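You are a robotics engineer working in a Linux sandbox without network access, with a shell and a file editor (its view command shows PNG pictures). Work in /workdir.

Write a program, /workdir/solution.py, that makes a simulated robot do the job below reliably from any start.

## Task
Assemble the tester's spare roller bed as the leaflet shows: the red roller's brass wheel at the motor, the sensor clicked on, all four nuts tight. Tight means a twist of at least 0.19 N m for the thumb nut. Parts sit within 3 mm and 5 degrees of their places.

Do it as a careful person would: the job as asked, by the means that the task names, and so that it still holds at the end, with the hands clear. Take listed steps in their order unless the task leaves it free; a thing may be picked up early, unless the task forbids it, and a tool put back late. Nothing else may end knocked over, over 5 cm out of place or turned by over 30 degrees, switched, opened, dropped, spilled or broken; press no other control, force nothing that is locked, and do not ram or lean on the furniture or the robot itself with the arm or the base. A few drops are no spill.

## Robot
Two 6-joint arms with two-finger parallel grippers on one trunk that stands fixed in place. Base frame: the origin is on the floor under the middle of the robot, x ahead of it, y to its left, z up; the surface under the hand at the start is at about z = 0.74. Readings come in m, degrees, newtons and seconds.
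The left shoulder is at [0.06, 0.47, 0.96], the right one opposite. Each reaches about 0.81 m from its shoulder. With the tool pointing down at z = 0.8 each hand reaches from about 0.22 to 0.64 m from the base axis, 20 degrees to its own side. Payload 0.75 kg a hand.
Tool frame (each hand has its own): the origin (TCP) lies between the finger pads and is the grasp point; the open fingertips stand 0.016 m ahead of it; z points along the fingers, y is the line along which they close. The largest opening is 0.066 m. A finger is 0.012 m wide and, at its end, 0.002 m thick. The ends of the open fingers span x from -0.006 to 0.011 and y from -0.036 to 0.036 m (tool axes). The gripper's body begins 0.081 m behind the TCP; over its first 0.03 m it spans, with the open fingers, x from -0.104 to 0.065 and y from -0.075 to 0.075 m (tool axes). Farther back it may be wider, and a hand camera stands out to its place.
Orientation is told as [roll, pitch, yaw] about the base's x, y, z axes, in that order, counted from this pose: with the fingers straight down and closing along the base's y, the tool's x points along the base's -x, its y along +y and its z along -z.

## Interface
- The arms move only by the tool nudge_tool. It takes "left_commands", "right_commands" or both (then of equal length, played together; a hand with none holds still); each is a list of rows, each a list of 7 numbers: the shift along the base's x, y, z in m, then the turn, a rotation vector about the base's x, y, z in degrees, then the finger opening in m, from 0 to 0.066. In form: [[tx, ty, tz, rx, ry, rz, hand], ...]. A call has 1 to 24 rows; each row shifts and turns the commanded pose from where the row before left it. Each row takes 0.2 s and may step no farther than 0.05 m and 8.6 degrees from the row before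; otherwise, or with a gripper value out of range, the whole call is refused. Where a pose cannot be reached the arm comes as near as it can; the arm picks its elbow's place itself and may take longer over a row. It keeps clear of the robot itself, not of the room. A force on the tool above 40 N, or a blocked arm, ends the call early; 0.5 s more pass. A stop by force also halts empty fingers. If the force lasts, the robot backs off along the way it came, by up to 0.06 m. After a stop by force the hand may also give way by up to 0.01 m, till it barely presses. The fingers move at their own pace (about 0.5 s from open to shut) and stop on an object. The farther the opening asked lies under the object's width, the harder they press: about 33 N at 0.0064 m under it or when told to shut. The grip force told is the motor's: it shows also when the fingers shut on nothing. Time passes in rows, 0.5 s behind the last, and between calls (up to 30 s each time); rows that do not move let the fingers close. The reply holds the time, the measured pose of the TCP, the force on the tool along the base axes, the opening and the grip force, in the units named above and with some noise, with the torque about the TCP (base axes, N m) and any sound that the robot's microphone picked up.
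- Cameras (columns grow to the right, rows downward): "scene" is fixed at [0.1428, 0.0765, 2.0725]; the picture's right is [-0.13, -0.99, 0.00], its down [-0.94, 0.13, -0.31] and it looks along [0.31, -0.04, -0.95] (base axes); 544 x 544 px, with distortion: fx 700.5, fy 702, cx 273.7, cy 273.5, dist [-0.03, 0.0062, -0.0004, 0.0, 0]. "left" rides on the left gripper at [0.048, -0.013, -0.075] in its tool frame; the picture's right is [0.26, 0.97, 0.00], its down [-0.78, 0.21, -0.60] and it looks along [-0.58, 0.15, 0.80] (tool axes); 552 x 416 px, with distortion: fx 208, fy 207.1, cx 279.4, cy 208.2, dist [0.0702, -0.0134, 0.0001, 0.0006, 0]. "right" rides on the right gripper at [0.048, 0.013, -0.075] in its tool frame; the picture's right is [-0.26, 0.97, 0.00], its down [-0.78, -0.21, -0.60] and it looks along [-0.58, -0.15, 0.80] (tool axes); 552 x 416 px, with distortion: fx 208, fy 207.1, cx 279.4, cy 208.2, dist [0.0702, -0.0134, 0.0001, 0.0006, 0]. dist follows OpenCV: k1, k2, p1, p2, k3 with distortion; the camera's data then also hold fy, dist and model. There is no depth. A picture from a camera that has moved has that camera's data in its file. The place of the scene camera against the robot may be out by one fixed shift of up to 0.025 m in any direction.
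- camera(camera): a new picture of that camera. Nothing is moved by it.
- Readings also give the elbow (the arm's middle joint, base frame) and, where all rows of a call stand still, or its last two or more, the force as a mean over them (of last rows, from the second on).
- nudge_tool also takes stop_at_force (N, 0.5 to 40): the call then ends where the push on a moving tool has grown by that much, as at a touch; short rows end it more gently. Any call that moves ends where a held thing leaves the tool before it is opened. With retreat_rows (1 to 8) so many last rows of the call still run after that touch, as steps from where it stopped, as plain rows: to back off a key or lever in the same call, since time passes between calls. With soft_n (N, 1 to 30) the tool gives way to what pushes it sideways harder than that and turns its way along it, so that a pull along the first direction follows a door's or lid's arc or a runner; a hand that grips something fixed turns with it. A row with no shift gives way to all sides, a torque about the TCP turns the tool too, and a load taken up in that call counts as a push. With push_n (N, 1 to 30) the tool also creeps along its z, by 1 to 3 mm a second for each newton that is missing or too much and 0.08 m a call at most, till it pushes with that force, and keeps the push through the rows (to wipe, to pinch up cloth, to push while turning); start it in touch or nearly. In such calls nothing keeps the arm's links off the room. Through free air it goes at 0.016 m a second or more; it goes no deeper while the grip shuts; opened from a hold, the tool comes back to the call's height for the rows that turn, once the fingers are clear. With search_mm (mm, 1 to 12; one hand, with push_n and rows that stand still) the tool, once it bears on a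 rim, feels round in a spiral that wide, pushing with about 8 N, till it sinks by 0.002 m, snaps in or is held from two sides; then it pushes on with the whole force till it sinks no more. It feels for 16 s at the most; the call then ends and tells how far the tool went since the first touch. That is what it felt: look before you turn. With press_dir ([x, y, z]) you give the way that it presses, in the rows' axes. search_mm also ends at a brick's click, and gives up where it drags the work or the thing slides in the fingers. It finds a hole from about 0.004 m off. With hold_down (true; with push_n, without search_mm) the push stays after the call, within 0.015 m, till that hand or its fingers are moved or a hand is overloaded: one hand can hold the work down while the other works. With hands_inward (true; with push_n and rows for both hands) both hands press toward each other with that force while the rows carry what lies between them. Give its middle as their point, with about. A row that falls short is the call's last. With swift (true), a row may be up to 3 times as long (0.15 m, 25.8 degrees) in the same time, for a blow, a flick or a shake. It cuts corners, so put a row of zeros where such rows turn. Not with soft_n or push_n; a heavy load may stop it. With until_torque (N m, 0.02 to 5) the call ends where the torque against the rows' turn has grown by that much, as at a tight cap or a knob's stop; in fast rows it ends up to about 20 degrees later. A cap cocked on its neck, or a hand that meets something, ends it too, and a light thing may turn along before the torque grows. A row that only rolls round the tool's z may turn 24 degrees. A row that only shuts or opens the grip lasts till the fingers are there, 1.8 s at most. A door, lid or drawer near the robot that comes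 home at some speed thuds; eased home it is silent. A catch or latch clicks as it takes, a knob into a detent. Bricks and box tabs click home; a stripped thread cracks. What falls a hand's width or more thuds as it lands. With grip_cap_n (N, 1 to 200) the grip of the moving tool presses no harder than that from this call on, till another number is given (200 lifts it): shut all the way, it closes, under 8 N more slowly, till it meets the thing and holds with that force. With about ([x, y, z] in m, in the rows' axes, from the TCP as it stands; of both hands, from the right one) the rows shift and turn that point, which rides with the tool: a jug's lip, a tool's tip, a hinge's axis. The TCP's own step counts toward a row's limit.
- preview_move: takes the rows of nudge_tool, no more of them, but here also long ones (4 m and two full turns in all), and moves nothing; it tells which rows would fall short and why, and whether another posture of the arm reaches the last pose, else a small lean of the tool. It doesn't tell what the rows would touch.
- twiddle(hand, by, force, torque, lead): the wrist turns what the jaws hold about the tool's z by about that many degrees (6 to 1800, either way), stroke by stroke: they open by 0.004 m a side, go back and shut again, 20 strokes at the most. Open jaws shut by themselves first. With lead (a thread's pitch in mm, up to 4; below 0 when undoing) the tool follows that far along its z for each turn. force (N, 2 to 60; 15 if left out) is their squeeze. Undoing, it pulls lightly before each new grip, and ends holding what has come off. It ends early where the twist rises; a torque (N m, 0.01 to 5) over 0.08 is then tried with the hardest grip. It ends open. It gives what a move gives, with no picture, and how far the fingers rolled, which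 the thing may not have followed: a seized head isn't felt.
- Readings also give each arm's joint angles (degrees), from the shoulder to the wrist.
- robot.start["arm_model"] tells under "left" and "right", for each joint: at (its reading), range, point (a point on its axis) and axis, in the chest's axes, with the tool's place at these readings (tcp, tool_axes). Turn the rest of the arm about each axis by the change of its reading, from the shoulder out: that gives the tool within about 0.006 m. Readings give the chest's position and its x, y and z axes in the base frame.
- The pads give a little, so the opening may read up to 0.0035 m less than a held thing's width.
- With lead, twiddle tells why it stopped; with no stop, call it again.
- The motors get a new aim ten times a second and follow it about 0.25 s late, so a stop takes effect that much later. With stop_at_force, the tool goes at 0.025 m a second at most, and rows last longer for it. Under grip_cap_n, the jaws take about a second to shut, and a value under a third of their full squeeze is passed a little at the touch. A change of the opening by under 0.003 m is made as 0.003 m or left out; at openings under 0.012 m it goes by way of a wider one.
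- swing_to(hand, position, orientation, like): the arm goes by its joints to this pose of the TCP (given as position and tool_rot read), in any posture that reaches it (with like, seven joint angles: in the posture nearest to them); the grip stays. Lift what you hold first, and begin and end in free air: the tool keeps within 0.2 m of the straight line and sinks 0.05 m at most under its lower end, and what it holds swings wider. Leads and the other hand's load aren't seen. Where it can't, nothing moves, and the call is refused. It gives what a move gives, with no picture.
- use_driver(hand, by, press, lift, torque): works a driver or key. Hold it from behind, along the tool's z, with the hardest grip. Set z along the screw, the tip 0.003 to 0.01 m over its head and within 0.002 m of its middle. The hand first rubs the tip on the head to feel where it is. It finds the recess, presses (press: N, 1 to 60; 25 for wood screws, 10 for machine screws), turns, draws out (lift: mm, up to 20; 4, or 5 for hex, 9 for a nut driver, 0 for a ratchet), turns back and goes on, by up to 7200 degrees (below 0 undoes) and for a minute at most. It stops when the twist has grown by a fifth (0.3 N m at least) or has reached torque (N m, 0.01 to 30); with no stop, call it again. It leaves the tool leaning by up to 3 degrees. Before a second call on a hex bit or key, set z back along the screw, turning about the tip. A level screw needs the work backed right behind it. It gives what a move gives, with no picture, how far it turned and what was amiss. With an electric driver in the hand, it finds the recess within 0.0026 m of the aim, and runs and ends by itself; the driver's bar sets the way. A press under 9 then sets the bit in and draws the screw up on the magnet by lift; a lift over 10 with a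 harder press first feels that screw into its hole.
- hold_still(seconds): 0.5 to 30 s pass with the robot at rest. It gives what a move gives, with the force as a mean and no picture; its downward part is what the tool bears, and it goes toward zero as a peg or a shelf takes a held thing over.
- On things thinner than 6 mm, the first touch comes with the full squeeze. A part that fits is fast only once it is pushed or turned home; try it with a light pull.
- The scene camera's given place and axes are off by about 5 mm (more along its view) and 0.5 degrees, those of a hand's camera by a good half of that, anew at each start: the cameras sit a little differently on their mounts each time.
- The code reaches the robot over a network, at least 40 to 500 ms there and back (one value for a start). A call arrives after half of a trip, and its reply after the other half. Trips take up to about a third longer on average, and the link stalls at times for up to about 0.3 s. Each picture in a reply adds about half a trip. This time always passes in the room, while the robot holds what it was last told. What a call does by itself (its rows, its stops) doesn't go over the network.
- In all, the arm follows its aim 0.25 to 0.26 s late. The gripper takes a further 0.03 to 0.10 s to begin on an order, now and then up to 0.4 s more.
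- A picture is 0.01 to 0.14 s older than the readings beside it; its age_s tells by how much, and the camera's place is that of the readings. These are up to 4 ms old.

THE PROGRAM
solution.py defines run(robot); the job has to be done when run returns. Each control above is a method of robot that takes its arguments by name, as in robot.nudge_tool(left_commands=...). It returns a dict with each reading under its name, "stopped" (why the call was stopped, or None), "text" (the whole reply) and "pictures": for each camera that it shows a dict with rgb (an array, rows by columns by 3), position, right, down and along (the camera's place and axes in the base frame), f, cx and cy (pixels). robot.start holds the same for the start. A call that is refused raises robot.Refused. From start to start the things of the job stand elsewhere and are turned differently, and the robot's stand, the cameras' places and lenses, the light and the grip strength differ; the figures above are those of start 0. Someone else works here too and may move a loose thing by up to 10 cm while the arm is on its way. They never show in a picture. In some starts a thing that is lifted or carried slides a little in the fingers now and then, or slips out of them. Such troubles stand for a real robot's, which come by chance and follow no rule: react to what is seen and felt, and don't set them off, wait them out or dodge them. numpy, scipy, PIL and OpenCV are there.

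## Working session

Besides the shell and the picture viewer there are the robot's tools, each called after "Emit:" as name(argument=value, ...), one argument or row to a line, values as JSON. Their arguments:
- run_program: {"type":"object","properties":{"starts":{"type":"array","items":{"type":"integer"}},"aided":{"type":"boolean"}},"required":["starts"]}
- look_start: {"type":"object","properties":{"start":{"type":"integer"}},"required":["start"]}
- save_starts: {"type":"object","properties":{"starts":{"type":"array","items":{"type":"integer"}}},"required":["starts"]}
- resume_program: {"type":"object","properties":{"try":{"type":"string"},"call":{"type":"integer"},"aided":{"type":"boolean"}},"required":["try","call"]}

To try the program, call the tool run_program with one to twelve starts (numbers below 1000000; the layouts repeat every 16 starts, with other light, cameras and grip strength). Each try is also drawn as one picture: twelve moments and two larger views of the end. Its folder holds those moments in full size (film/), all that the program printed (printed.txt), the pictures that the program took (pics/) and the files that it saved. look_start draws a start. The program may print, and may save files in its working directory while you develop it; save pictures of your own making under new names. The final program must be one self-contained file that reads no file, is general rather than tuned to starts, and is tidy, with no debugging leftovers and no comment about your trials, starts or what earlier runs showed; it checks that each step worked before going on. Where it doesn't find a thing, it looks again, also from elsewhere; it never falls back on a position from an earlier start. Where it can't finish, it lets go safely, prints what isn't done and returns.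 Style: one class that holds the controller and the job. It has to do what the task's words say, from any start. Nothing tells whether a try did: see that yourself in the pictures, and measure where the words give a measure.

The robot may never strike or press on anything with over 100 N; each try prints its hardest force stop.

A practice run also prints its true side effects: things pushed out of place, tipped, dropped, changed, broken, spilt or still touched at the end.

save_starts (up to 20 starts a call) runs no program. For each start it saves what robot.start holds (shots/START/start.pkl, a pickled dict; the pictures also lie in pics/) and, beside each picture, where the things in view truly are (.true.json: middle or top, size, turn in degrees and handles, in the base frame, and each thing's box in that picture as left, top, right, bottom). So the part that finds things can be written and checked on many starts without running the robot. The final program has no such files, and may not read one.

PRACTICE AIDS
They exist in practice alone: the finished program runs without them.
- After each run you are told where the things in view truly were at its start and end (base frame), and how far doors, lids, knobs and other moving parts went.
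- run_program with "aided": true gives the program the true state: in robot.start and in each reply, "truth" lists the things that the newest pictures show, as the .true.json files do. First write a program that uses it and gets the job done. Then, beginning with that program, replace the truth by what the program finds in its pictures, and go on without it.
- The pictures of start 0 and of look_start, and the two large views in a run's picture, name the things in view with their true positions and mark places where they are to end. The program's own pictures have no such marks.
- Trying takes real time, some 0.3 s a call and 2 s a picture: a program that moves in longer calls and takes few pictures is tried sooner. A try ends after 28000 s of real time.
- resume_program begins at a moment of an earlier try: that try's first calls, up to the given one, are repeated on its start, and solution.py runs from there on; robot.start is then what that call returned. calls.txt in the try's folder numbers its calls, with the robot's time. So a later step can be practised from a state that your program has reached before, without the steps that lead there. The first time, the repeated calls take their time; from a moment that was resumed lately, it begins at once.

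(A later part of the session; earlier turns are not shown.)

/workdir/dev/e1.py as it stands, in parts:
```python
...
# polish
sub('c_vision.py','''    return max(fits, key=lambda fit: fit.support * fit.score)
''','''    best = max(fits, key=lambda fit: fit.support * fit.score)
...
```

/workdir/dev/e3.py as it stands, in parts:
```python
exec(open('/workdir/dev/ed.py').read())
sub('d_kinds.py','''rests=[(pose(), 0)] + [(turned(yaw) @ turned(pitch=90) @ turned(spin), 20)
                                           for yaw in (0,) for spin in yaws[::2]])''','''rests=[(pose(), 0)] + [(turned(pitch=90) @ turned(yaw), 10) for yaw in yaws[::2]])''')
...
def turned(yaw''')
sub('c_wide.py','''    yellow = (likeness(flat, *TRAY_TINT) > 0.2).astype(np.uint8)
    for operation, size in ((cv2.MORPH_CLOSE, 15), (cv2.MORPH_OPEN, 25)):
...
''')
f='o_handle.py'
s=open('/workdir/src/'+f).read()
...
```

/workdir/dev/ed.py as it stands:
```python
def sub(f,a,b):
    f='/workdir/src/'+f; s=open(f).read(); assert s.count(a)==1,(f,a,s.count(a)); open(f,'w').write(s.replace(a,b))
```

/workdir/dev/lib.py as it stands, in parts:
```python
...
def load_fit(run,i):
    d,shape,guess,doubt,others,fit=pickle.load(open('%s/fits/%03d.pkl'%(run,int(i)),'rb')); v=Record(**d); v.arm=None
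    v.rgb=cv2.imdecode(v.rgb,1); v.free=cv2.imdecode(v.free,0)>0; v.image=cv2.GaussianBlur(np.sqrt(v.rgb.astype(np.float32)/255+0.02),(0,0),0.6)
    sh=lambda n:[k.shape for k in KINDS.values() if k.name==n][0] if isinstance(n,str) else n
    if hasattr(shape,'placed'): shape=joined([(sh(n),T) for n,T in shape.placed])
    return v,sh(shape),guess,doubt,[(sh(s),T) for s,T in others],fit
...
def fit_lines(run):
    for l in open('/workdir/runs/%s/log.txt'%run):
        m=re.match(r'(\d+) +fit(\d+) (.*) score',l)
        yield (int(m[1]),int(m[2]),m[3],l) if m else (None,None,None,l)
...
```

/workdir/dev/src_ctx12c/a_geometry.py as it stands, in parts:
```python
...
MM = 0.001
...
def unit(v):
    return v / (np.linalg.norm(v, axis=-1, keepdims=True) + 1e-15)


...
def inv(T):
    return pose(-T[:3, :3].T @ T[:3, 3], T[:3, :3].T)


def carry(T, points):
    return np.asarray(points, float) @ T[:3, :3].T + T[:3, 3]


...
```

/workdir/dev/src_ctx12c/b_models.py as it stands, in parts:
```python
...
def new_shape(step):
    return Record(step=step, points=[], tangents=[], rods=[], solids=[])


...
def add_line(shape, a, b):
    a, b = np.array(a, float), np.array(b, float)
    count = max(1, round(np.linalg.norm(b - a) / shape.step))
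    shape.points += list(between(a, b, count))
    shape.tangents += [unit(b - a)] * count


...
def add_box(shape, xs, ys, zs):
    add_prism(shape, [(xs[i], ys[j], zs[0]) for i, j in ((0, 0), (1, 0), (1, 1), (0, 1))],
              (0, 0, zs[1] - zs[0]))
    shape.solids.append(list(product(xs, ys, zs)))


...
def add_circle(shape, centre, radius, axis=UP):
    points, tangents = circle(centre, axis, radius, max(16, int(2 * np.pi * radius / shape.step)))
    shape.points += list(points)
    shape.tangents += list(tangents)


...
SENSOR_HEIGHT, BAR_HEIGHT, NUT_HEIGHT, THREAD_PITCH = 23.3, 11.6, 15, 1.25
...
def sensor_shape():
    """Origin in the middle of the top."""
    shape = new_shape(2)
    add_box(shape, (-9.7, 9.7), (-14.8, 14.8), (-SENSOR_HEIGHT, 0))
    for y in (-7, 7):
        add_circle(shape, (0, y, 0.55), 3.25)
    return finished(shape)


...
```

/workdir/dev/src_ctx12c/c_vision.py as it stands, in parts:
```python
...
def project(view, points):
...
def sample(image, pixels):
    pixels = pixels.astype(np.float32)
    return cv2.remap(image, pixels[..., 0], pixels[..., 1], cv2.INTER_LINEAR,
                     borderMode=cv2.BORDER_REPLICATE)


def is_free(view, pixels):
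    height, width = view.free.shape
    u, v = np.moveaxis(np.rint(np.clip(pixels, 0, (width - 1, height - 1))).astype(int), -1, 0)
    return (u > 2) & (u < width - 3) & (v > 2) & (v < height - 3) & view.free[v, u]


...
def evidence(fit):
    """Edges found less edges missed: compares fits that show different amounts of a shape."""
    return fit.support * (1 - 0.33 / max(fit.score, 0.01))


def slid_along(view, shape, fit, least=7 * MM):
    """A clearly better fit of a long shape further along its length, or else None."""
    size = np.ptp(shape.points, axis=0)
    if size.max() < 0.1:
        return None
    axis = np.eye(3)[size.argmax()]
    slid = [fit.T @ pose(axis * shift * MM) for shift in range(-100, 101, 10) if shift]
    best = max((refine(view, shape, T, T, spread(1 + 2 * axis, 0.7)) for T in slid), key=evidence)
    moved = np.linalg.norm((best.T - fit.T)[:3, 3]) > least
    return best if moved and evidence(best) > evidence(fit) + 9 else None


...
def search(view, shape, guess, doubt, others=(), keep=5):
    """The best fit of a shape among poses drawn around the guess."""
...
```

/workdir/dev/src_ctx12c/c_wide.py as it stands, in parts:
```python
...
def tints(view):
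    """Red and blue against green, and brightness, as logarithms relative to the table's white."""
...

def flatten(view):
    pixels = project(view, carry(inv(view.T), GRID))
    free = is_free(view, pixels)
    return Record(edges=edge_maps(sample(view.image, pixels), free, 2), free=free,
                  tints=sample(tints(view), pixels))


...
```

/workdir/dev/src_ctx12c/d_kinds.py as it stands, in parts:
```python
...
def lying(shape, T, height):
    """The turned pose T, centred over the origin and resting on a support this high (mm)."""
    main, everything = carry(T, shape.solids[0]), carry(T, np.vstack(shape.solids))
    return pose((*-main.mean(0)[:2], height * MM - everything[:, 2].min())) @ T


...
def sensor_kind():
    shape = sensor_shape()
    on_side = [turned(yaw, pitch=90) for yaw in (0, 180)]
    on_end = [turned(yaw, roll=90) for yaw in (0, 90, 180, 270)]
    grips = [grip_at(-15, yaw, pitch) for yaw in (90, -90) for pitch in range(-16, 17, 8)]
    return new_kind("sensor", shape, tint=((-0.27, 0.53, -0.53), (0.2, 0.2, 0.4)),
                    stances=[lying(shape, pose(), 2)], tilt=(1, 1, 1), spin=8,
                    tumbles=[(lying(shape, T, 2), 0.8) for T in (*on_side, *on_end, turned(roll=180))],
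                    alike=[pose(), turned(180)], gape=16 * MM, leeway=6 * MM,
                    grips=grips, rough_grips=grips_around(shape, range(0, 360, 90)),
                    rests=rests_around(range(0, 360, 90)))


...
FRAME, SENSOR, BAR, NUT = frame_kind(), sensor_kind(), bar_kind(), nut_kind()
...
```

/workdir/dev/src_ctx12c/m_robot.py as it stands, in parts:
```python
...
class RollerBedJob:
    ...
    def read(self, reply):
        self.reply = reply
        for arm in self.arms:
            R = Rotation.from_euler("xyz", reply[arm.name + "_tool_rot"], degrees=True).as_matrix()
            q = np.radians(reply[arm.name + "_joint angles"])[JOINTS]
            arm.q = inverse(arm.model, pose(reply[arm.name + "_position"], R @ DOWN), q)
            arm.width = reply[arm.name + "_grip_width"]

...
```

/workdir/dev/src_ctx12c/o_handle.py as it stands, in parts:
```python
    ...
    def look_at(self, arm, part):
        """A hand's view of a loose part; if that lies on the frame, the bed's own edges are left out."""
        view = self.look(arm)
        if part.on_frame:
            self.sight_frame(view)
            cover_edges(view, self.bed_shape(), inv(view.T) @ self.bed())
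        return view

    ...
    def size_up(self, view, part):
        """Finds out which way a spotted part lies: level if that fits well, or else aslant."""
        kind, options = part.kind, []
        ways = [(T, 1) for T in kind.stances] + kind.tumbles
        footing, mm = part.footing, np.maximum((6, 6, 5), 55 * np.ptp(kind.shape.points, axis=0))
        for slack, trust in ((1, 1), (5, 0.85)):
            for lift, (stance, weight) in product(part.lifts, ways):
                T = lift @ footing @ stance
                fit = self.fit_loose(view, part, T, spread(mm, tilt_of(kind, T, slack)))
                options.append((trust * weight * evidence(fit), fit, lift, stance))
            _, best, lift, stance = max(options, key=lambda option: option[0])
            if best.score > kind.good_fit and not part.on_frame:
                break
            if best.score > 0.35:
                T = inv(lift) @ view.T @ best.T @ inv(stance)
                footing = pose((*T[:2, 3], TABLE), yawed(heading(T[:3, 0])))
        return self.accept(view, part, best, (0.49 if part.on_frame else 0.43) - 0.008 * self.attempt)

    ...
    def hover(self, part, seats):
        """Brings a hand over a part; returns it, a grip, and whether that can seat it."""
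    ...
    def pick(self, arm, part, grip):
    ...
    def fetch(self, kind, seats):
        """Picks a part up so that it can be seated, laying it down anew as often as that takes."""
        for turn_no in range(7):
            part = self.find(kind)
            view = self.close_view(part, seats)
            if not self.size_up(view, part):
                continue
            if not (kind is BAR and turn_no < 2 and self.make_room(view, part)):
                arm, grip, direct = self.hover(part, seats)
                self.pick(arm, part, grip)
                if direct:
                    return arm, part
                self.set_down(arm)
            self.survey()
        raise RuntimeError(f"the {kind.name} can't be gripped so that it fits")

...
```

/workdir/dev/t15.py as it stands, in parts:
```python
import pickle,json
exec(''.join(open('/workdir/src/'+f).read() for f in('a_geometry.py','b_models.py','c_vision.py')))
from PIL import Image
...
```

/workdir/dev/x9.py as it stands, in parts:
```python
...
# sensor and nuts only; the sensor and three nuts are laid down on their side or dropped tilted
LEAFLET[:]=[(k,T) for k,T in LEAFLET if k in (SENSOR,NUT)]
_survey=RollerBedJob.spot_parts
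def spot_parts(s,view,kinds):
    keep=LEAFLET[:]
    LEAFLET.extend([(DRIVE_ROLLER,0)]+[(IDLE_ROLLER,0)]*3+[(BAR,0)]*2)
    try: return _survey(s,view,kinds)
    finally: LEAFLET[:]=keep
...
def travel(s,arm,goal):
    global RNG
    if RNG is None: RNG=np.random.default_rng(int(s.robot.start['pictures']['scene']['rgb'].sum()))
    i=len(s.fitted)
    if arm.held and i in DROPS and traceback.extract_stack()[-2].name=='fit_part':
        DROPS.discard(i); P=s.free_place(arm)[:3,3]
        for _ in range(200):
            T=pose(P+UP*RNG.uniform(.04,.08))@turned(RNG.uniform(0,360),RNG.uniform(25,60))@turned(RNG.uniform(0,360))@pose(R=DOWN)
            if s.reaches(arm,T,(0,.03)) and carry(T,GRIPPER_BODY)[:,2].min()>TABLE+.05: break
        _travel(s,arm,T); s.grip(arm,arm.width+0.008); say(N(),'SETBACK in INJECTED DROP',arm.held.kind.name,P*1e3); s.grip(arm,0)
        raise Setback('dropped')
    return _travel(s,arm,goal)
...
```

View /workdir/pics/a.png

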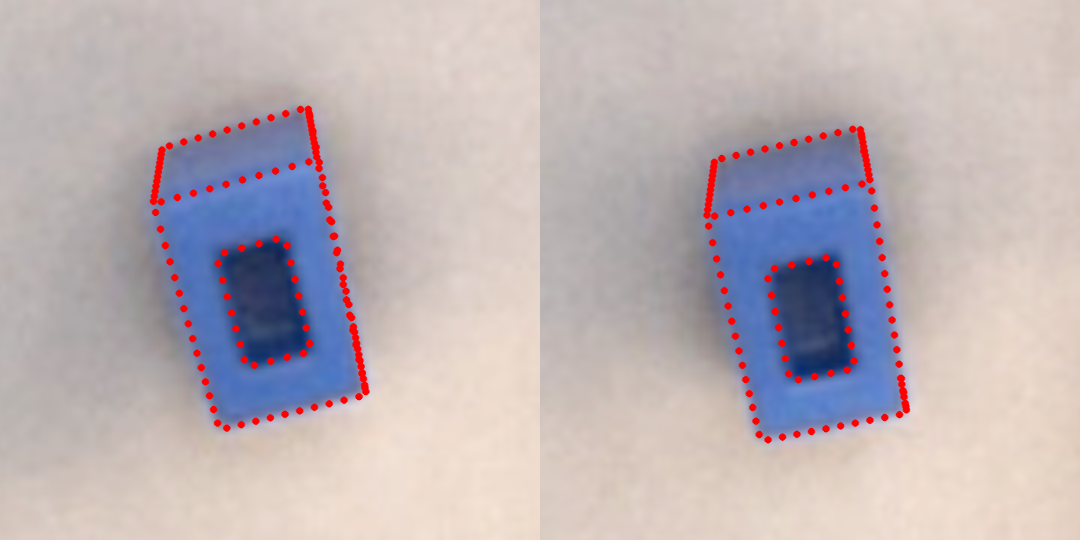

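```bash
cd /workdir; python3 - <<'E'
import sys; sys.path.insert(0,'dev')
from ed import sub
sub('b_models.py','''    """Origin in the middle of the top."""
    shape = new_shape(2)
    add_box(shape, (-9.7, 9.7), (-14.8, 14.8), (-SENSOR_HEIGHT, 0))
    for y in (-7, 7):
        add_circle(shape, (0, y, 0.55), 3.25)
''','''    """Origin in the middle of the top, between the eyes; the socket is underneath."""
    shape = new_shape(2)
    add_box(shape, (-9.7, 9.7), (-14.8, 14.8), (-SENSOR_HEIGHT, 0))
    for s in (-1, 1):
        add_circle(shape, (0, 7 * s, 0.55), 3.25)
        for corner in (-4.35, 7.45), (4.35, -7.45):
            add_line(shape, (4.35 * s, 7.45 * s, -SENSOR_HEIGHT), (*corner, -SENSOR_HEIGHT))
''')
sub('d_kinds.py','(lying(shape, T, 2), 0.8) for T in (*on_side','(lying(shape, T, 2), 0.95) for T in (*on_side')
sub('o_handle.py','''                arm, grip, direct = self.hover(part, seats)
                self.pick(arm, part, grip)
''','''                arm, grip, direct = self.hover(part, seats)
                if kind is SENSOR and not direct:  # only from here may its eyes or its socket show
                    self.size_up(self.look_at(arm, part), part)
                    arm, grip, direct = self.hover(part, seats)
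                self.pick(arm, part, grip)
''')
E
cat > dev/t83.py <<'E'
exec(open('/workdir/dev/lib.py').read())
from multiprocessing import Pool
jobs=[]
for run in sorted(glob.glob('/workdir/runs/04[1-6]_*')+glob.glob('/workdir/runs/050_*')):
    name=os.path.basename(run)
    if not os.path.exists(run+'/log.txt'): continue
    L=list(fit_lines(name)); i=0
    while i<len(L):
        n,k,what,l=L[i]
        if what=='sensor':
            j=i
            while j<len(L) and L[j][0]==n and L[j][2]==what: j+=1
            if j-i>=8: jobs.append((run,n,k))
            i=j
        else: i+=1
def one(a):
    run,n,k=a; ev=[]
    for i in range(8):
        v,shape,guess,doubt,others,fit=load_fit(run,k+i)
        f=search(v,SENSOR.shape,guess,doubt,others); ev.append(evidence(f))
    ev=np.array(ev); w=ev*np.r_[1,[.95]*7]
    return os.path.basename(run),n,w.argmax(),ev.round().astype(int)
with Pool(2) as P:
    for r in P.imap(one,jobs): print(*r)
E
time python3 dev/t83.py > /tmp/t83.txt; grep -c . /tmp/t83.txt; grep 050_ /tmp/t83.txt; grep -v 050_ /tmp/t83.txt | python3 -c "
import sys,re
r=[]
for l in sys.stdin:
    e=list(map(int,re.findall(r'-?\d+',l.split('[')[1]))); r.append((max(e[1:])/e[0],l.strip()))
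r.sort()
for x in r[-8:]: print('%.2f'%x[0],x[1])"
```

```text
108
050_start16 51 0 [37 32 28 27 38 31 36 25]
050_start16 73 4 [-4  2 -4 -8  2 -2 -2 -4]
050_start16 82 2 [-10  -8   3  -8  -2  -4  -5  -8]
050_start16 110 2 [-12 -13  -5 -16 -11 -13 -10  -9]
050_start16 117 3 [-11  -5  -5  -3  -6 -10  -7 -12]
050_start16 124 1 [ -9  16   3  -9  -7 -10  -5  -7]
050_start16 159 1 [ 7 52 48 14 25  2 24 10]
050_start16 177 0 [64 36 41 22 28 20 31 43]
050_start17 55 0 [66 35 43 37 27 38 37 44]
050_start17 77 2 [25 61 65 40 48 28 51 27]
050_start17 96 0 [68 35 41 45 33 45 38 46]
050_start19 52 0 [67 50 49 39 42 31 44 43]
050_start19 75 0 [61 31 25 31 27 40 27 40]
050_start19 89 0 [58 30 27 39 28 43 25 39]
050_start20 54 0 [66 43 31 46 34 48 30 43]
050_start20 65 0 [73 40 46 47 42 49 37 48]
050_start20 87 1 [27 70 68 26 45 31 55 22]
050_start20 106 2 [12 55 57 34 39 37 39 14]
050_start20 124 2 [13 54 62 39 36 28 40 16]
050_start20 141 1 [28 71 70 26 53 35 55 31]
050_start20 159 7 [38 39 28 33 28 34 19 52]
050_start20 261 7 [54 40 41 30 39 42 46 60]
050_start20 347 7 [39 39 44 38 30 40 35 54]
050_start20 434 7 [54 44 46 50 41 51 47 65]
050_start20 549 7 [49 35 41 33 27 34 33 64]
050_start20 633 7 [52 43 51 47 37 50 44 66]
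050_start20 725 7 [54 45 48 40 35 42 41 68]
050_start20 833 7 [54 45 49 39 37 40 42 69]
050_start202 78 0 [70 44 51 46 39 48 40 47]
050_start202 98 2 [14 52 55 31 42 33 34 14]
050_start202 117 0 [70 42 47 49 36 51 43 49]
050_start213 60 0 [70 41 44 41 36 43 40 45]
050_start213 83 0 [74 29 27 29  8 38 11 54]
050_start213 102 0 [63 34 39 44 29 46 34 45]
050_start22 53 0 [60 37 40 34 33 36 35 38]
050_start22 73 1 [26 64 64 41 44 26 47 30]
050_start22 91 7 [53 48 50 43 44 29 46 69]
050_start22 183 7 [49 49 48 19 42 28 46 54]
050_start22 297 7 [51 35 46 29 46 28 46 56]
050_start22 391 7 [39 42 43 38 39 30 42 54]
050_start22 475 7 [53 44 46 38 32 39 37 66]
050_start22 590 7 [54 46 47 32 45 33 46 70]
050_start22 675 7 [38 12 36 32 22 31 23 48]
050_start22 771 7 [49 43 45 38 31 37 39 63]
050_start22 885 7 [33 30 31 26 28 31 17 43]
050_start24 62 0 [60 41 45 45 42 45 49 40]
050_start24 88 3 [23 35 41 62 32 55 19 24]
050_start24 112 0 [61 26 40 28 37 45 39 42]
1.76 042_start100 263 3 [17  4  8 30 10 26 11 25]
1.77 042_start100 326 1 [22 39 35 32 37 35 32 26]
2.11 042_start100 132 1 [19 40 34 18  9 24 31 29]
2.27 042_start101 127 1 [15 34 27 13 31 15 21 18]
3.86 042_start97 91 1 [14 54 49  6 24  5 24 18]
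5.00 041_start80 84 1 [11 55 54 32 38 27 44 14]
5.33 042_start100 194 1 [ 3 16 13  1  9 -1  8  6]
7.75 042_start101 141 4 [ 4 24 21  7 31  8 23  4]
real	1m49.885s
user	3m6.510s
sys	0m24.202s
```

```bash
cd /workdir; grep -v 050_ /tmp/t83.txt | python3 -c "
import sys,re
r=[]
for l in sys.stdin:
    e=list(map(int,re.findall(r'-?\d+',l.split('[')[1]))); r.append((max(e[1:])/e[0],l.strip()))
r.sort()
for x in r:
  if .78<x[0]<1.76 or x[0]<0: print('%.2f'%x[0],x[1])"; grep "^51 " runs/050_start16/log.txt | head -3;  grep -n "sensor" runs/050_start16/log.txt | sed -n 1,45p | cut -c1-110
```

```text
-12.00 042_start100 99 6 [-3 15 31 12 25  9 36  0]
-1.33 042_start100 394 1 [-6  8  6 -3  2  4  3 -1]
0.78 041_start92 73 0 [55 43 24 26 39 30 35 32]
0.79 042_start108 53 0 [57 37 40 45 34 45 37 42]
0.80 043_start110 52 0 [45 32 36 25 17 26 12 21]
0.82 041_start79 61 0 [66 30 40 41 54 44 39 47]
0.84 041_start86 52 0 [57 48 47 43 34 43 39 39]
0.90 042_start96 53 0 [59 53 53 38 43 44 45 35]
1.03 043_start112 52 0 [33 31 34 27 34 31 34 25]
1.04 042_start99 58 0 [28 29 13 18 22 16 13  0]
1.05 042_start100 208 0 [40 41 37 29 42 37 41 40]
1.10 042_start95 56 4 [49 31 35 30 54 34 47 34]
1.28 042_start101 87 2 [29 33 37 29 25 25 20 24]
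1.30 042_start101 75 4 [37 46 44 31 48 23 45 33]
1.46 042_start100 301 1 [28 41 38 33 32 38 26 31]
1.52 042_start100 358 1 [25 38 32 30 34 29 28 31]
51    fit13 sensor score 0.68 sup 89 [-0.12  4.16  2.2  -0.09  0.8   4.33]
51    fit14 sensor score 0.66 sup 85 [-6.57  5.43 -2.33 -4.87  0.82  0.23]
51    fit15 sensor score 0.62 sup 63 [-7.35 -3.76  1.93 -4.05 -1.02 -0.3 ]
31:49 fit_part ==== sensor [0. 0.] t120
32:51    fit13 sensor score 0.68 sup 89 [-0.12  4.16  2.2  -0.09  0.8   4.33]
33:51    fit14 sensor score 0.66 sup 85 [-6.57  5.43 -2.33 -4.87  0.82  0.23]
34:51    fit15 sensor score 0.62 sup 63 [-7.35 -3.76  1.93 -4.05 -1.02 -0.3 ]
35:51    fit16 sensor score 0.67 sup 62 [ 0.73  0.74 -7.48 -0.57  4.01 -1.45]
36:51    fit17 sensor score 0.61 sup 83 [-0.87 -5.86 -2.16  1.84  4.35 -0.23]
37:51    fit18 sensor score 0.61 sup 74 [0.93 0.56 7.32 0.18 3.99 1.47]
38:51    fit19 sensor score 0.57 sup 62 [ 2.25 -4.49  1.88 -1.72  4.09  0.16]
39:51    fit20 sensor score 0.72 sup 72 [-0.4  -4.18 -2.64 -0.19 -0.81 -4.18]
41:53    fit21 sensor score 0.74 sup 106 [ 0.01  0.39 -0.37 -0.31  0.53 -1.34]
43:55    fit22 sensor score 0.69 sup 99 [ 0.14 -0.22 -0.04  0.03 -0.19  0.11]
45:61    fit23 sensor score 0.65 sup 58 [-0.1  -1.26 -0.55 -0.03 -0.14 -0.45]
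47:63 SETBACK in INJECTED DROP sensor [ 461.   -419.89  765.52]
52:70   note -> STRAY sensor 1.23 [-91.04 -61.82  38.3 ]
54:70 fit_part ==== sensor [0. 0.] t165
56:73    fit26 sensor score 0.21 sup 6 [ 6.75 -2.05  0.04 -0.    0.    0.78]
57:73    fit27 sensor score 0.43 sup 20 [-0.11 -2.49  6.14 -7.13  0.04 -0.  ]
58:73    fit28 sensor score 0.21 sup 5 [-1.23 -3.37  0.92 -1.59  0.01  0.02]
59:73    fit29 sensor score 0.29 sup 14 [ 2.46  0.19 13.99 -0.    4.2  -0.02]
60:73    fit30 sensor score 0.42 sup 14 [-3.93  0.04  5.8  -0.01  6.3   0.01]
61:73    fit31 sensor score 0.23 sup 4 [-6.4   0.1  -2.55  0.02  1.31  0.05]
62:73    fit32 sensor score 0.14 sup 4 [-0.71  0.49  0.96  0.03  1.71 -0.  ]
63:73    fit33 sensor score 0.19 sup 4 [ 1.18 -3.18 -0.34 -0.03 -0.01 -0.86]
64:73    fit34 sensor score 0.12 sup 4 [1.28 0.95 0.18 0.   0.   1.53]
65:73    fit35 sensor score 0.27 sup 11 [ 0.64 -0.4  -0.77 -1.99  0.08  0.  ]
66:73    fit36 sensor score 0.25 sup 6 [ 0.32  0.88  0.48 -1.44  0.   -0.01]
67:73    fit37 sensor score 0.25 sup 13 [ 2.7   0.21 16.01 -0.01  3.66 -0.02]
68:73    fit38 sensor score 0.25 sup 16 [-4.18 -0.16 -0.97 -0.09  2.99  0.03]
69:73    fit39 sensor score 0.28 sup 7 [-5.8  -0.4  -3.71 -0.03  5.42  0.04]
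70:73    fit40 sensor score 0.10 sup 4 [ 3.79 -0.53  0.44 -0.    0.79 -0.04]
71:73    fit41 sensor score 0.33 sup 4 [ 1.32  1.33  0.19  0.01 -0.02 -1.65]
72:73    fit42 sensor score 0.19 sup 6 [ 6.54 -5.55 -0.26  0.04  0.    2.73]
73:73    fit43 sensor score 0.28 sup 18 [-1.64 -1.62 -1.89 -8.38 -0.06 -0.01]
74:73    fit44 sensor score 0.23 sup 9 [-2.4  -3.26  1.9  -2.13  0.05 -0.02]
75:73    fit45 sensor score 0.07 sup 3 [ 1.86 -0.43  3.63 -0.01  1.12 -0.01]
76:73    fit46 sensor score 0.24 sup 17 [-5.47 -0.19 -0.92 -0.04  4.64  0.01]
77:73    fit47 sensor score 0.28 sup 8 [-4.66 -0.27 -2.32 -0.01  7.19  0.03]
78:73    fit48 sensor score 0.22 sup 6 [1.9  0.95 0.67 0.05 1.21 0.01]
79:73    fit49 sensor score 0.29 sup 5 [ 1.62 -2.76 -0.7  -0.04  0.02  0.37]
80:73    fit50 sensor score 0.17 sup 10 [-1.57  1.88  1.32  0.01 -0.02 -1.56]
81:73    fit51 sensor score 0.23 sup 14 [ 0.97 -4.19 -0.35 -2.08  0.07 -0.  ]
82:73    fit52 sensor score 0.29 sup 10 [ 0.35  1.5   0.25 -1.86  0.   -0.02]
83:73    fit53 sensor score 0.18 sup 7 [ 0.55  1.1  -0.83  0.    1.72  0.06]
84:73    fit54 sensor score 0.23 sup 6 [-0.01  0.55  0.79  0.03 -1.7  -0.  ]
85:73    fit55 sensor score 0.21 sup 7 [-0.05  0.34 -0.84 -0.    1.   -0.02]
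```

```bash
cd /workdir; python3 - <<'E'
import sys; sys.path.insert(0,'dev')
from ed import sub
sub('d_kinds.py','(lying(shape, T, 2), 0.95) for T in (*on_side','(lying(shape, T, 2), 0.85) for T in (*on_side')
sub('c_vision.py','''def slid_along(''','''def red_eyes(view, T):
    """Of a sensor's eyes that should show, how many more are red than are not."""
    pixels = project(view, carry(T, np.array([(0, -7, 0.5), (0, 7, 0.5)]) * MM))
    red, green, _ = sample(view.image, pixels[None])[0].T
    shown = is_free(view, pixels) & (unit(inv(T)[:3, 3])[2] > 0.25)
    return np.sign(red - 1.12 * green)[shown].sum()


def slid_along(''')
sub('o_handle.py','''                options.append((trust * weight * evidence(fit), fit, lift, stance))
''','''                bonus = 10 * red_eyes(view, fit.T) if kind is SENSOR else 0
                options.append((trust * weight * evidence(fit) + bonus, fit, lift, stance))
''')
E
sed -i 's/ev.append(evidence(f))/ev.append(evidence(f)); ey.append(int(red_eyes(v,f.T)))/; s/run,n,k=a; ev=\[\]/run,n,k=a; ev=[]; ey=[]/; s/w=ev\*np.r_\[1,\[.95\]\*7\]/w=ev*np.r_[1,[.85]*7]+10*np.array(ey)/; s/w.argmax(),ev.round().astype(int)/w.argmax(),w.round().astype(int),ey/' dev/t83.py; python3 dev/t83.py > /tmp/t83.txt;  python3 -c "
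import sys,re
for l in open('/tmp/t83.txt'):
    e=list(map(int,re.findall(r'-?\d+',l.split('[')[1])))
    if e[0]-max(e[1:])<30: print(l.strip())"
```

```text
041_start80 84 1 [-9 47 46  8 32 23 38 12] [-2, 0, 0, -2, 0, 0, 0, 0]
042_start100 99 6 [-23  13  26  -9  21   8  31   0] [-2, 0, 0, -2, 0, 0, 0, 0]
042_start100 132 1 [-1 34 29 15  8  1 26 24] [-2, 0, 0, 0, 0, -2, 0, 0]
042_start100 194 1 [-17  13  11   1   7 -21   7   5] [-2, 0, 0, 0, 0, -2, 0, 0]
042_start100 208 4 [20 35 32  5 36 32 35 34] [-2, 0, 0, -2, 0, 0, 0, 0]
042_start100 263 3 [-3  4  7 25  8 22 10 21] [-2, 0, 0, 0, 0, 0, 0, 0]
042_start100 301 0 [48 35 32 28 27 32 22 27] [2, 0, 0, 0, 0, 0, 0, 0]
042_start100 326 1 [ 2 33 30 27 31 10 27 22] [-2, 0, 0, 0, 0, -2, 0, 0]
042_start100 358 0 [45 32 28 25 29 44 24 27] [2, 0, 0, 0, 0, 2, 0, 0]
042_start100 394 1 [-26   7   5 -22   2   4   3  -1] [-2, 0, 0, -2, 0, 0, 0, 0]
042_start101 75 4 [17 39 37 26 41 20 38 28] [-2, 0, 0, 0, 0, 0, 0, 0]
042_start101 87 2 [ 9 28 31  4 21 21 17 21] [-2, 0, 0, -2, 0, 0, 0, 0]
042_start101 127 1 [-5 29 23 11 26 13 18 16] [-2, 0, 0, 0, 0, 0, 0, 0]
042_start101 141 4 [ 4 20 18  6 26  7 20  3] [0, 0, 0, 0, 0, 0, 0, 0]
042_start105 67 0 [65 32 33 30 31 10 34 36] [0, 0, 0, 0, 0, -2, 0, 0]
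042_start108 53 0 [57 32 34 38 29 38 32 35] [0, 0, 0, 0, 0, 0, 0, 0]
042_start95 56 0 [69 26 29  6 46 29 40 29] [2, 0, 0, -2, 0, 0, 0, 0]
042_start97 91 1 [-6 46 42  5 20  4 20 15] [-2, 0, 0, 0, 0, 0, 0, 0]
042_start99 58 0 [48 24 11 15 18 13 11  0] [2, 0, 0, 0, 0, 0, 0, 0]
043_start112 52 0 [53 26 29 23 29 26 29 21] [2, 0, 0, 0, 0, 0, 0, 0]
043_start121 58 0 [67 38 40 42 36 43 39 42] [0, 0, 0, 0, 0, 0, 0, 0]
043_start124 54 0 [41 35 38 38 27 40 32 34] [-2, 0, 0, 0, 0, 0, 0, 0]
050_start16 51 0 [57 28 24 23 32 27 30 21] [2, 0, 0, 0, 0, 0, 0, 0]
050_start16 73 4 [-4  1 -3 -7  2 -2 -1 -4] [0, 0, 0, 0, 0, 0, 0, 0]
050_start16 82 2 [-30  -7   3 -16  -2  -4  -4  -7] [-2, 0, 0, -1, 0, 0, 0, 0]
050_start16 110 2 [-22 -11  -4 -34 -10 -11  -9  -8] [-1, 0, 0, -2, 0, 0, 0, 0]
050_start16 117 3 [-11  -4  -4  -2  -5  -8  -6 -10] [0, 0, 0, 0, 0, 0, 0, 0]
050_start16 124 1 [-29  13   2  -7  -6 -29  -4  -6] [-2, 0, 0, 0, 0, -2, 0, 0]
050_start16 159 1 [-13  44  41  12  21 -18  20   9] [-2, 0, 0, 0, 0, -2, 0, 0]
050_start17 77 2 [ 5 52 56 34 40 24 43 23] [-2, 0, 0, 0, 0, 0, 0, 0]
050_start20 87 1 [ 7 59 58 22 38 27 47 19] [-2, 0, 0, 0, 0, 0, 0, 0]
050_start20 106 2 [-8 47 48 29 33 31 33 12] [-2, 0, 0, 0, 0, 0, 0, 0]
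050_start20 124 2 [-7 46 53 33 30 24 34 14] [-2, 0, 0, 0, 0, 0, 0, 0]
050_start20 141 1 [ 8 60 59 22 45 30 47 27] [-2, 0, 0, 0, 0, 0, 0, 0]
050_start20 159 7 [18 33 24 28 24 29 16 44] [-2, 0, 0, 0, 0, 0, 0, 0]
050_start20 261 7 [34 34 35 25 33 15 39 51] [-2, 0, 0, 0, 0, -2, 0, 0]
050_start20 347 7 [19 33 37 32 25 34 30 46] [-2, 0, 0, 0, 0, 0, 0, 0]
050_start20 434 7 [34 37 39 43 35 43 40 55] [-2, 0, 0, 0, 0, 0, 0, 0]
050_start20 549 7 [29 30 35 28 23  9 28 54] [-2, 0, 0, 0, 0, -2, 0, 0]
050_start20 633 7 [32 37 43 40 32 42 37 56] [-2, 0, 0, 0, 0, 0, 0, 0]
050_start20 725 7 [34 38 41 34 29 15 35 58] [-2, 0, 0, 0, 0, -2, 0, 0]
050_start20 833 7 [34 38 41 33 31 14 36 58] [-2, 0, 0, 0, 0, -2, 0, 0]
050_start202 98 2 [-6 44 47 27 36 28 29 12] [-2, 0, 0, 0, 0, 0, 0, 0]
050_start213 83 0 [74 24 23 24  7 32 10 46] [0, 0, 0, 0, 0, 0, 0, 0]
050_start22 73 1 [ 6 54 54 35 38 22 40 25] [-2, 0, 0, 0, 0, 0, 0, 0]
050_start22 91 7 [33 41 43 36 38  5 39 58] [-2, 0, 0, 0, 0, -2, 0, 0]
050_start22 183 7 [29 42 41 16 36  4 39 46] [-2, 0, 0, 0, 0, -2, 0, 0]
050_start22 297 7 [31 29 39 25 39  4 39 48] [-2, 0, 0, 0, 0, -2, 0, 0]
050_start22 391 7 [19 35 36 32 34 26 36 46] [-2, 0, 0, 0, 0, 0, 0, 0]
050_start22 475 7 [33 37 39 32 27 13 32 56] [-2, 0, 0, 0, 0, -2, 0, 0]
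050_start22 590 7 [34 39 40 27 38  8 39 60] [-2, 0, 0, 0, 0, -2, 0, 0]
050_start22 675 7 [18 10 30  7 18 26 20 41] [-2, 0, 0, -2, 0, 0, 0, 0]
050_start22 771 7 [29 36 38 33 26 11 33 53] [-2, 0, 0, 0, 0, -2, 0, 0]
050_start22 885 7 [13 26 27 22 24 26 14 37] [-2, 0, 0, 0, 0, 0, 0, 0]
050_start24 88 3 [ 3 30 35 53 27 27 16 20] [-2, 0, 0, 0, 0, -2, 0, 0]
```

```bash
cd /workdir; python3 - <<'E'
import sys; sys.path.insert(0,'dev')
from ed import sub
new='''def red_eyes(view, T):
    """Of a sensor's eyes that should show, how many more are red than are not."""
    pixels = project(view, carry(T, np.array([(0, -7, 0.5), (0, 7, 0.5)]) * MM))
    red, green, _ = sample(view.image, pixels[None])[0].T
    shown = is_free(view, pixels) & (unit(inv(T)[:3, 3])[2] > 0.25)
    return np.sign(red - 1.12 * green)[shown].sum()


'''
sub('c_vision.py',new,'')
sub('c_wide.py','def flatten(',new.replace('red, green, _ = sample(view.image,','red, blue, _ = sample(tints(view),').replace('red - 1.12 * green','red - blue')+'def flatten(')
E
cat > dev/t84.py <<'E'
exec(open('/workdir/dev/lib.py').read())
for l in open('/tmp/t83.txt'):
    name,n=l.split()[:2]
    k=[k for m,k,w,_ in fit_lines(name) if m==int(n) and w=='sensor'][0]
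    v,shape,guess,doubt,others,fit=load_fit('/workdir/runs/'+name,k)
    px=project(v,carry(fit.T,np.array([(0,-7,.5),(0,7,.5)])*MM)); t=sample(tints(v),px[None])[0]
    print(name[:3]+name[9:],n,l.split()[2],(t[:,0]-t[:,1]).round(1),end=' | ')
E
python3 dev/t84.py
```

```text
04137 62 0 [0.9 1.4] | 04146 58 0 [1.5 1.2] | 04146 81 0 [1.2 1.5] | 04171 63 0 [1.2 1.4] | 04171 170 0 [0.8 1.5] | 04173 57 0 [1.1 0.3] | 04177 52 0 [1.3 1.2] | 04179 61 0 [0.4 0.3] | 04180 61 0 [0.9 0.8] | 04180 84 1 [-0.7 -0.7] | 04180 106 0 [1.3 1.1] | 04181 53 0 [1.2 0.9] | 04182 58 0 [1.4 1.2] | 04186 52 0 [0.5 0.5] | 04188 61 0 [1. 1.] | 04192 73 0 [0.8 0.8] | 042100 76 0 [0.7 0.8] | 042100 99 6 [-1.  -1.1] | 042100 132 1 [-0.2 -0.1] | 042100 194 1 [-0.   0.1] | 042100 208 4 [-0.  -0.1] | 042100 263 3 [-0.1 -0.1] | 042100 301 0 [0.9 0.9] | 042100 326 1 [-0.1 -0.1] | 042100 358 0 [1.1 1. ] | 042100 394 1 [0.9 1. ] | 042101 54 0 [0.7 1.3] | 042101 75 4 [-0.2 -0.1] | 042101 87 2 [-0.   0.1] | 042101 127 1 [-0.1 -0.1] | 042101 141 4 [-0.5  0.7] | 042103 58 0 [1. 1.] | 042105 67 0 [1.  0.2] | 042105 82 0 [1.  0.3] | 042105 108 0 [0.8 0.8] | 042108 53 0 [0.3 0.4] | 04293 61 0 [0.9 1.2] | 04294 53 0 [1.1 1.2] | 04295 56 0 [0.1 0.4] | 04295 80 0 [0.8 0.7] | 04296 53 0 [1.1 1.5] | 04297 63 0 [1.  1.1] | 04297 91 1 [-0.7 -0.7] | 04297 113 0 [1.1 1.1] | 04298 52 0 [0.7 0.8] | 04299 58 0 [1.4 1.4] | 043109 58 0 [1.5 1.4] | 043110 52 0 [1.5 1.5] | 043111 63 0 [0.7 0.3] | 043112 52 0 [1.1 1.2] | 043113 64 0 [0.8 0.8] | 043113 79 0 [1.3 1.1] | 043114 50 0 [1.4 1. ] | 043115 50 0 [1.3 1.2] | 043116 81 0 [0.6 0.8] | 043116 92 0 [0.8 0.7] | 043119 55 0 [0.7 0.8] | 043121 58 0 [1.2 0.3] | 043122 59 0 [1.2 1.1] | 043124 54 0 [0.2 0.3] | 05016 51 0 [0.8 1.1] | 05016 73 4 [-0.1 -0.3] | 05016 82 2 [-0.1 -0. ] | 05016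 110 2 [-0.1 -0.1] | 05016 117 3 [-0.1 -0.1] | 05016 124 1 [-1.1 -1.1] | 05016 159 1 [ 0.1 -1. ] | 05016 177 0 [0.6 0.8] | 05017 55 0 [1.  0.8] | 05017 77 2 [-1.1 -1.1] | 05017 96 0 [0.9 0.8] | 05019 52 0 [0.9 1.4] | 05019 75 0 [0.9 0.9] | 05019 89 0 [0.9 0.8] | 05020 54 0 [0.9 0.8] | 05020 65 0 [1.  0.9] | 05020 87 1 [-0.8 -1.2] | 05020 106 2 [-1.  -0.9] | 05020 124 2 [-0.9 -0.9] | 05020 141 1 [-0.9 -1. ] | 05020 159 7 [-1.6 -1.3] | 05020 261 7 [-1.3 -0.8] | 05020 347 7 [-2.  -0.8] | 05020 434 7 [-1.2 -0.5] | 05020 549 7 [-1.2 -0.6] | 05020 633 7 [-1.9 -0.8] | 05020 725 7 [-1.3 -0.5] | 05020 833 7 [-1.2 -0.5] | 050202 78 0 [0.9 0.8] | 050202 98 2 [-0.9 -0.8] | 050202 117 0 [0.9 0.5] | 050213 60 0 [1.  0.9] | 050213 83 0 [0.1 0.5] | 050213 102 0 [0.9 0.5] | 05022 53 0 [0.8 0.8] | 05022 73 1 [-0.9 -0.9] | 05022 91 7 [-1.3 -1.2] | 05022 183 7 [-1.5 -1.2] | 05022 297 7 [-1.2 -1. ] | 05022 391 7 [-1.4 -0.8] | 05022 475 7 [-1.2 -0.4] | 05022 590 7 [-1.3 -1.1] | 05022 675 7 [-0.8 -1.4] | 05022 771 7 [-1.2 -0.5] | 05022 885 7 [-0.8 -1.4] | 05024 62 0 [1.3 1.1] | 05024 88 3 [-1.1 -1.2] | 05024 112 0 [1.3 1.2] | 
```

```bash
cd /workdir; sed -e 's/if k in (SENSOR,NUT)\]/if k is SENSOR]/' -e 's/\[(BAR,0)\]\*2)/[(BAR,0)]*2+[(NUT,0)]*4)/' -e 's/RNG.uniform(25,60)/RNG.uniform(35,60)/' dev/x9.py > dev/x10.py; cat src/p_nuts.py; echo "exec(open('/workdir/dev/x10.py').read())" > solution.py
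```

```text
    # Screwing the nuts down

    def twist_on(self, arm):
        return self.reply[arm.name + "_ft_torque"][2]

    def stroke_grip(self, arm, top):
        """The grip that a stroke begins with: upright, or leaning a bit where the arm is too short."""
        outward = heading(top - arm.shoulder)
        for lean in range(7):
            grip = turned(np.degrees(outward), -lean) @ grip_at(-11, STROKE / 2)
            if self.stretch(arm, pose(top + UP * 0.03) @ grip) < WRIST_REACH + 0.008:
                return grip
        raise RuntimeError("the nut is out of reach")

    def take_nut(self, arm, nut, grip):
        """Centres the tool on a nut that is on its stud, and grips it."""
        sunk = min(0.5 + THREAD_PITCH * nut.turned / 360, STUD_TOP - RAIL_TOP - BAR_HEIGHT)
        nut.seat[2, 3] = (STUD_TOP + NUT_HEIGHT - sunk) * MM
        view = self.look(arm)
        guess = inv(view.T) @ self.bed() @ nut.seat
        fit = search(view, NUT.shape, guess, spread((3, 3, 1), (0.5, 0.5, 0.01)))
        nut.missed = nut.missed + 1 if fit.score < 0.42 else 0
        if nut.missed > 1:
            self.fitted.pop()
        if nut.missed:
            raise RuntimeError("the nut doesn't show on its stud")
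        goal = pose((view.T @ fit.T)[:3, 3]) @ grip
        if gap(goal, self.tool(arm))[2] > 0.01:
            self.settle(arm, pose(UP * 0.02) @ goal)
        self.settle(arm, goal, within=1.2 * MM)
        self.grip(arm, 0)
        if not 0.02 < arm.width < 0.028:
            raise RuntimeError("the nut wasn't gripped")
        self.press(arm, 0)

    def run_nut(self, arm, nut):
        """One long stroke, slower near the seat; whether the nut came up against something."""
        pieces = 1 if nut.turned + STROKE < SLOW_FROM else 2
        for _ in range(pieces):
            before = arm.q[5]
            step = 23 if nut.turned + STROKE / pieces < SLOW_FROM else 8
            free = self.roll(arm, STROKE / pieces, step, until_torque=0.15)
            nut.turned += abs(np.degrees(arm.q[5] - before))
            if not free or self.twist_on(arm) > 0.2:
                return True
        return False

    def wring_nut(self, arm):
        """Turns on in small steps until the nut is tight or the pads slip; returns the highest twist."""
        highest = 0
        for _ in range(8):
            self.roll(arm, 4, step=2)
            highest = max(highest, self.twist_on(arm))
            if highest > FULL_TWIST:
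                break
        return highest

    def screw_down(self, nut):
        top = (self.bed() @ nut.seat)[:3, 3]
        arm = min(self.arms, key=lambda arm: np.linalg.norm(top - arm.shoulder))
        grip = self.stroke_grip(arm, top)
        above = pose(top + UP * 0.03) @ grip
        self.park(but=arm)
        arm.opening = NUT_GAPE
        self.travel(arm, above)
        self.settle(arm, above, within=3 * MM)
        snug, twists = False, []
        for _ in range(20):
            self.take_nut(arm, nut, grip)
            if snug:
                twists.append(self.wring_nut(arm))
                snug = twists[-1] > 0.17
            else:
                snug = self.run_nut(arm, nut)
            self.grip(arm, NUT_GAPE)
            if max(twists, default=0) > FULL_TWIST or sum(t > SURE_TWIST for t in twists) > 2:
                self.move(arm, pose(UP * 0.03) @ self.tool(arm), step=0.01)
                if nut.turned < LEAST_TURN:
                    raise RuntimeError("a nut is tight before it is down")
                return
            if carry(self.tool(arm), FINGERTIPS)[2] < PLATE_TOP + (RAIL_TOP + BAR_HEIGHT + 5) * MM:
                self.move(arm, pose(UP * 0.006) @ self.tool(arm))
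            self.roll(arm, arm.side * np.degrees(arm.aim[5]) - STROKE / 2)
        raise RuntimeError("the nut doesn't get tight")

    # The job

    def recover(self):
        """Puts away what a hand holds, withdraws, and looks at everything anew."""
        for arm in self.arms:
            self.rest(arm)
            if arm.held and arm.width > 0.005:
                self.move(arm, self.raised(arm, self.tool(arm), TRAVEL_HEIGHT), step=0.01)
                self.set_down(arm)
            elif arm.held:
                self.dropped.add(arm.held.kind.name)
            arm.held = None
            if arm.opening == 0:
                self.grip(arm, min(arm.width + 0.008, WIDE_OPEN))
        self.park()

    def persist(self, step, *arguments):
        """Does a step; after a setback it starts afresh, and after every third it calibrates anew."""
        for self.attempt in range(10):
            try:
                if self.attempt:
                    self.recover()
                if not self.calibrated or self.attempt in (3, 6, 9):
                    self.calibrate()
                elif self.attempt:
                    self.loosen_frame(3, 1)
                    self.find_frame()
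                    self.survey()
                return step(*arguments)
            except (RuntimeError, ValueError, self.robot.Refused) as setback:
                reason = setback
        raise RuntimeError(reason)

    def calibrate(self):
        self.reset_state()
        for arm in self.arms:
            self.rest(arm)
            self.find_fingers(arm)
        self.find_frame()
        for arm in self.arms:
            self.study_frame(arm)
        self.find_frame()
        self.survey()
        self.calibrated = True

    def add_part(self, index):
        kind, seat = LEAFLET[index]
        for _ in range(3):
            if len(self.fitted) == index:
                self.fit_part(kind, seat)
        if len(self.fitted) == index:
            raise RuntimeError(f"the {kind.name} doesn't stay in its seat")
        if kind is NUT:
            self.screw_down(self.fitted[index])

    def assemble(self):
        done = 0
        try:
            self.persist(self.bring_frame_near)
            for done in range(len(LEAFLET)):
                self.persist(self.add_part, done)
            print("The roller bed is assembled.")
        except RuntimeError as setback:
            print(f"Stopped: {setback}. Not done:", ", ".join(kind.name for kind, _ in LEAFLET[done:]))
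        try:
            self.recover()
        except (RuntimeError, self.robot.Refused) as setback:
            print(f"The hands aren't parked: {setback}.")


def run(robot):
    RollerBedJob(robot).assemble()
```

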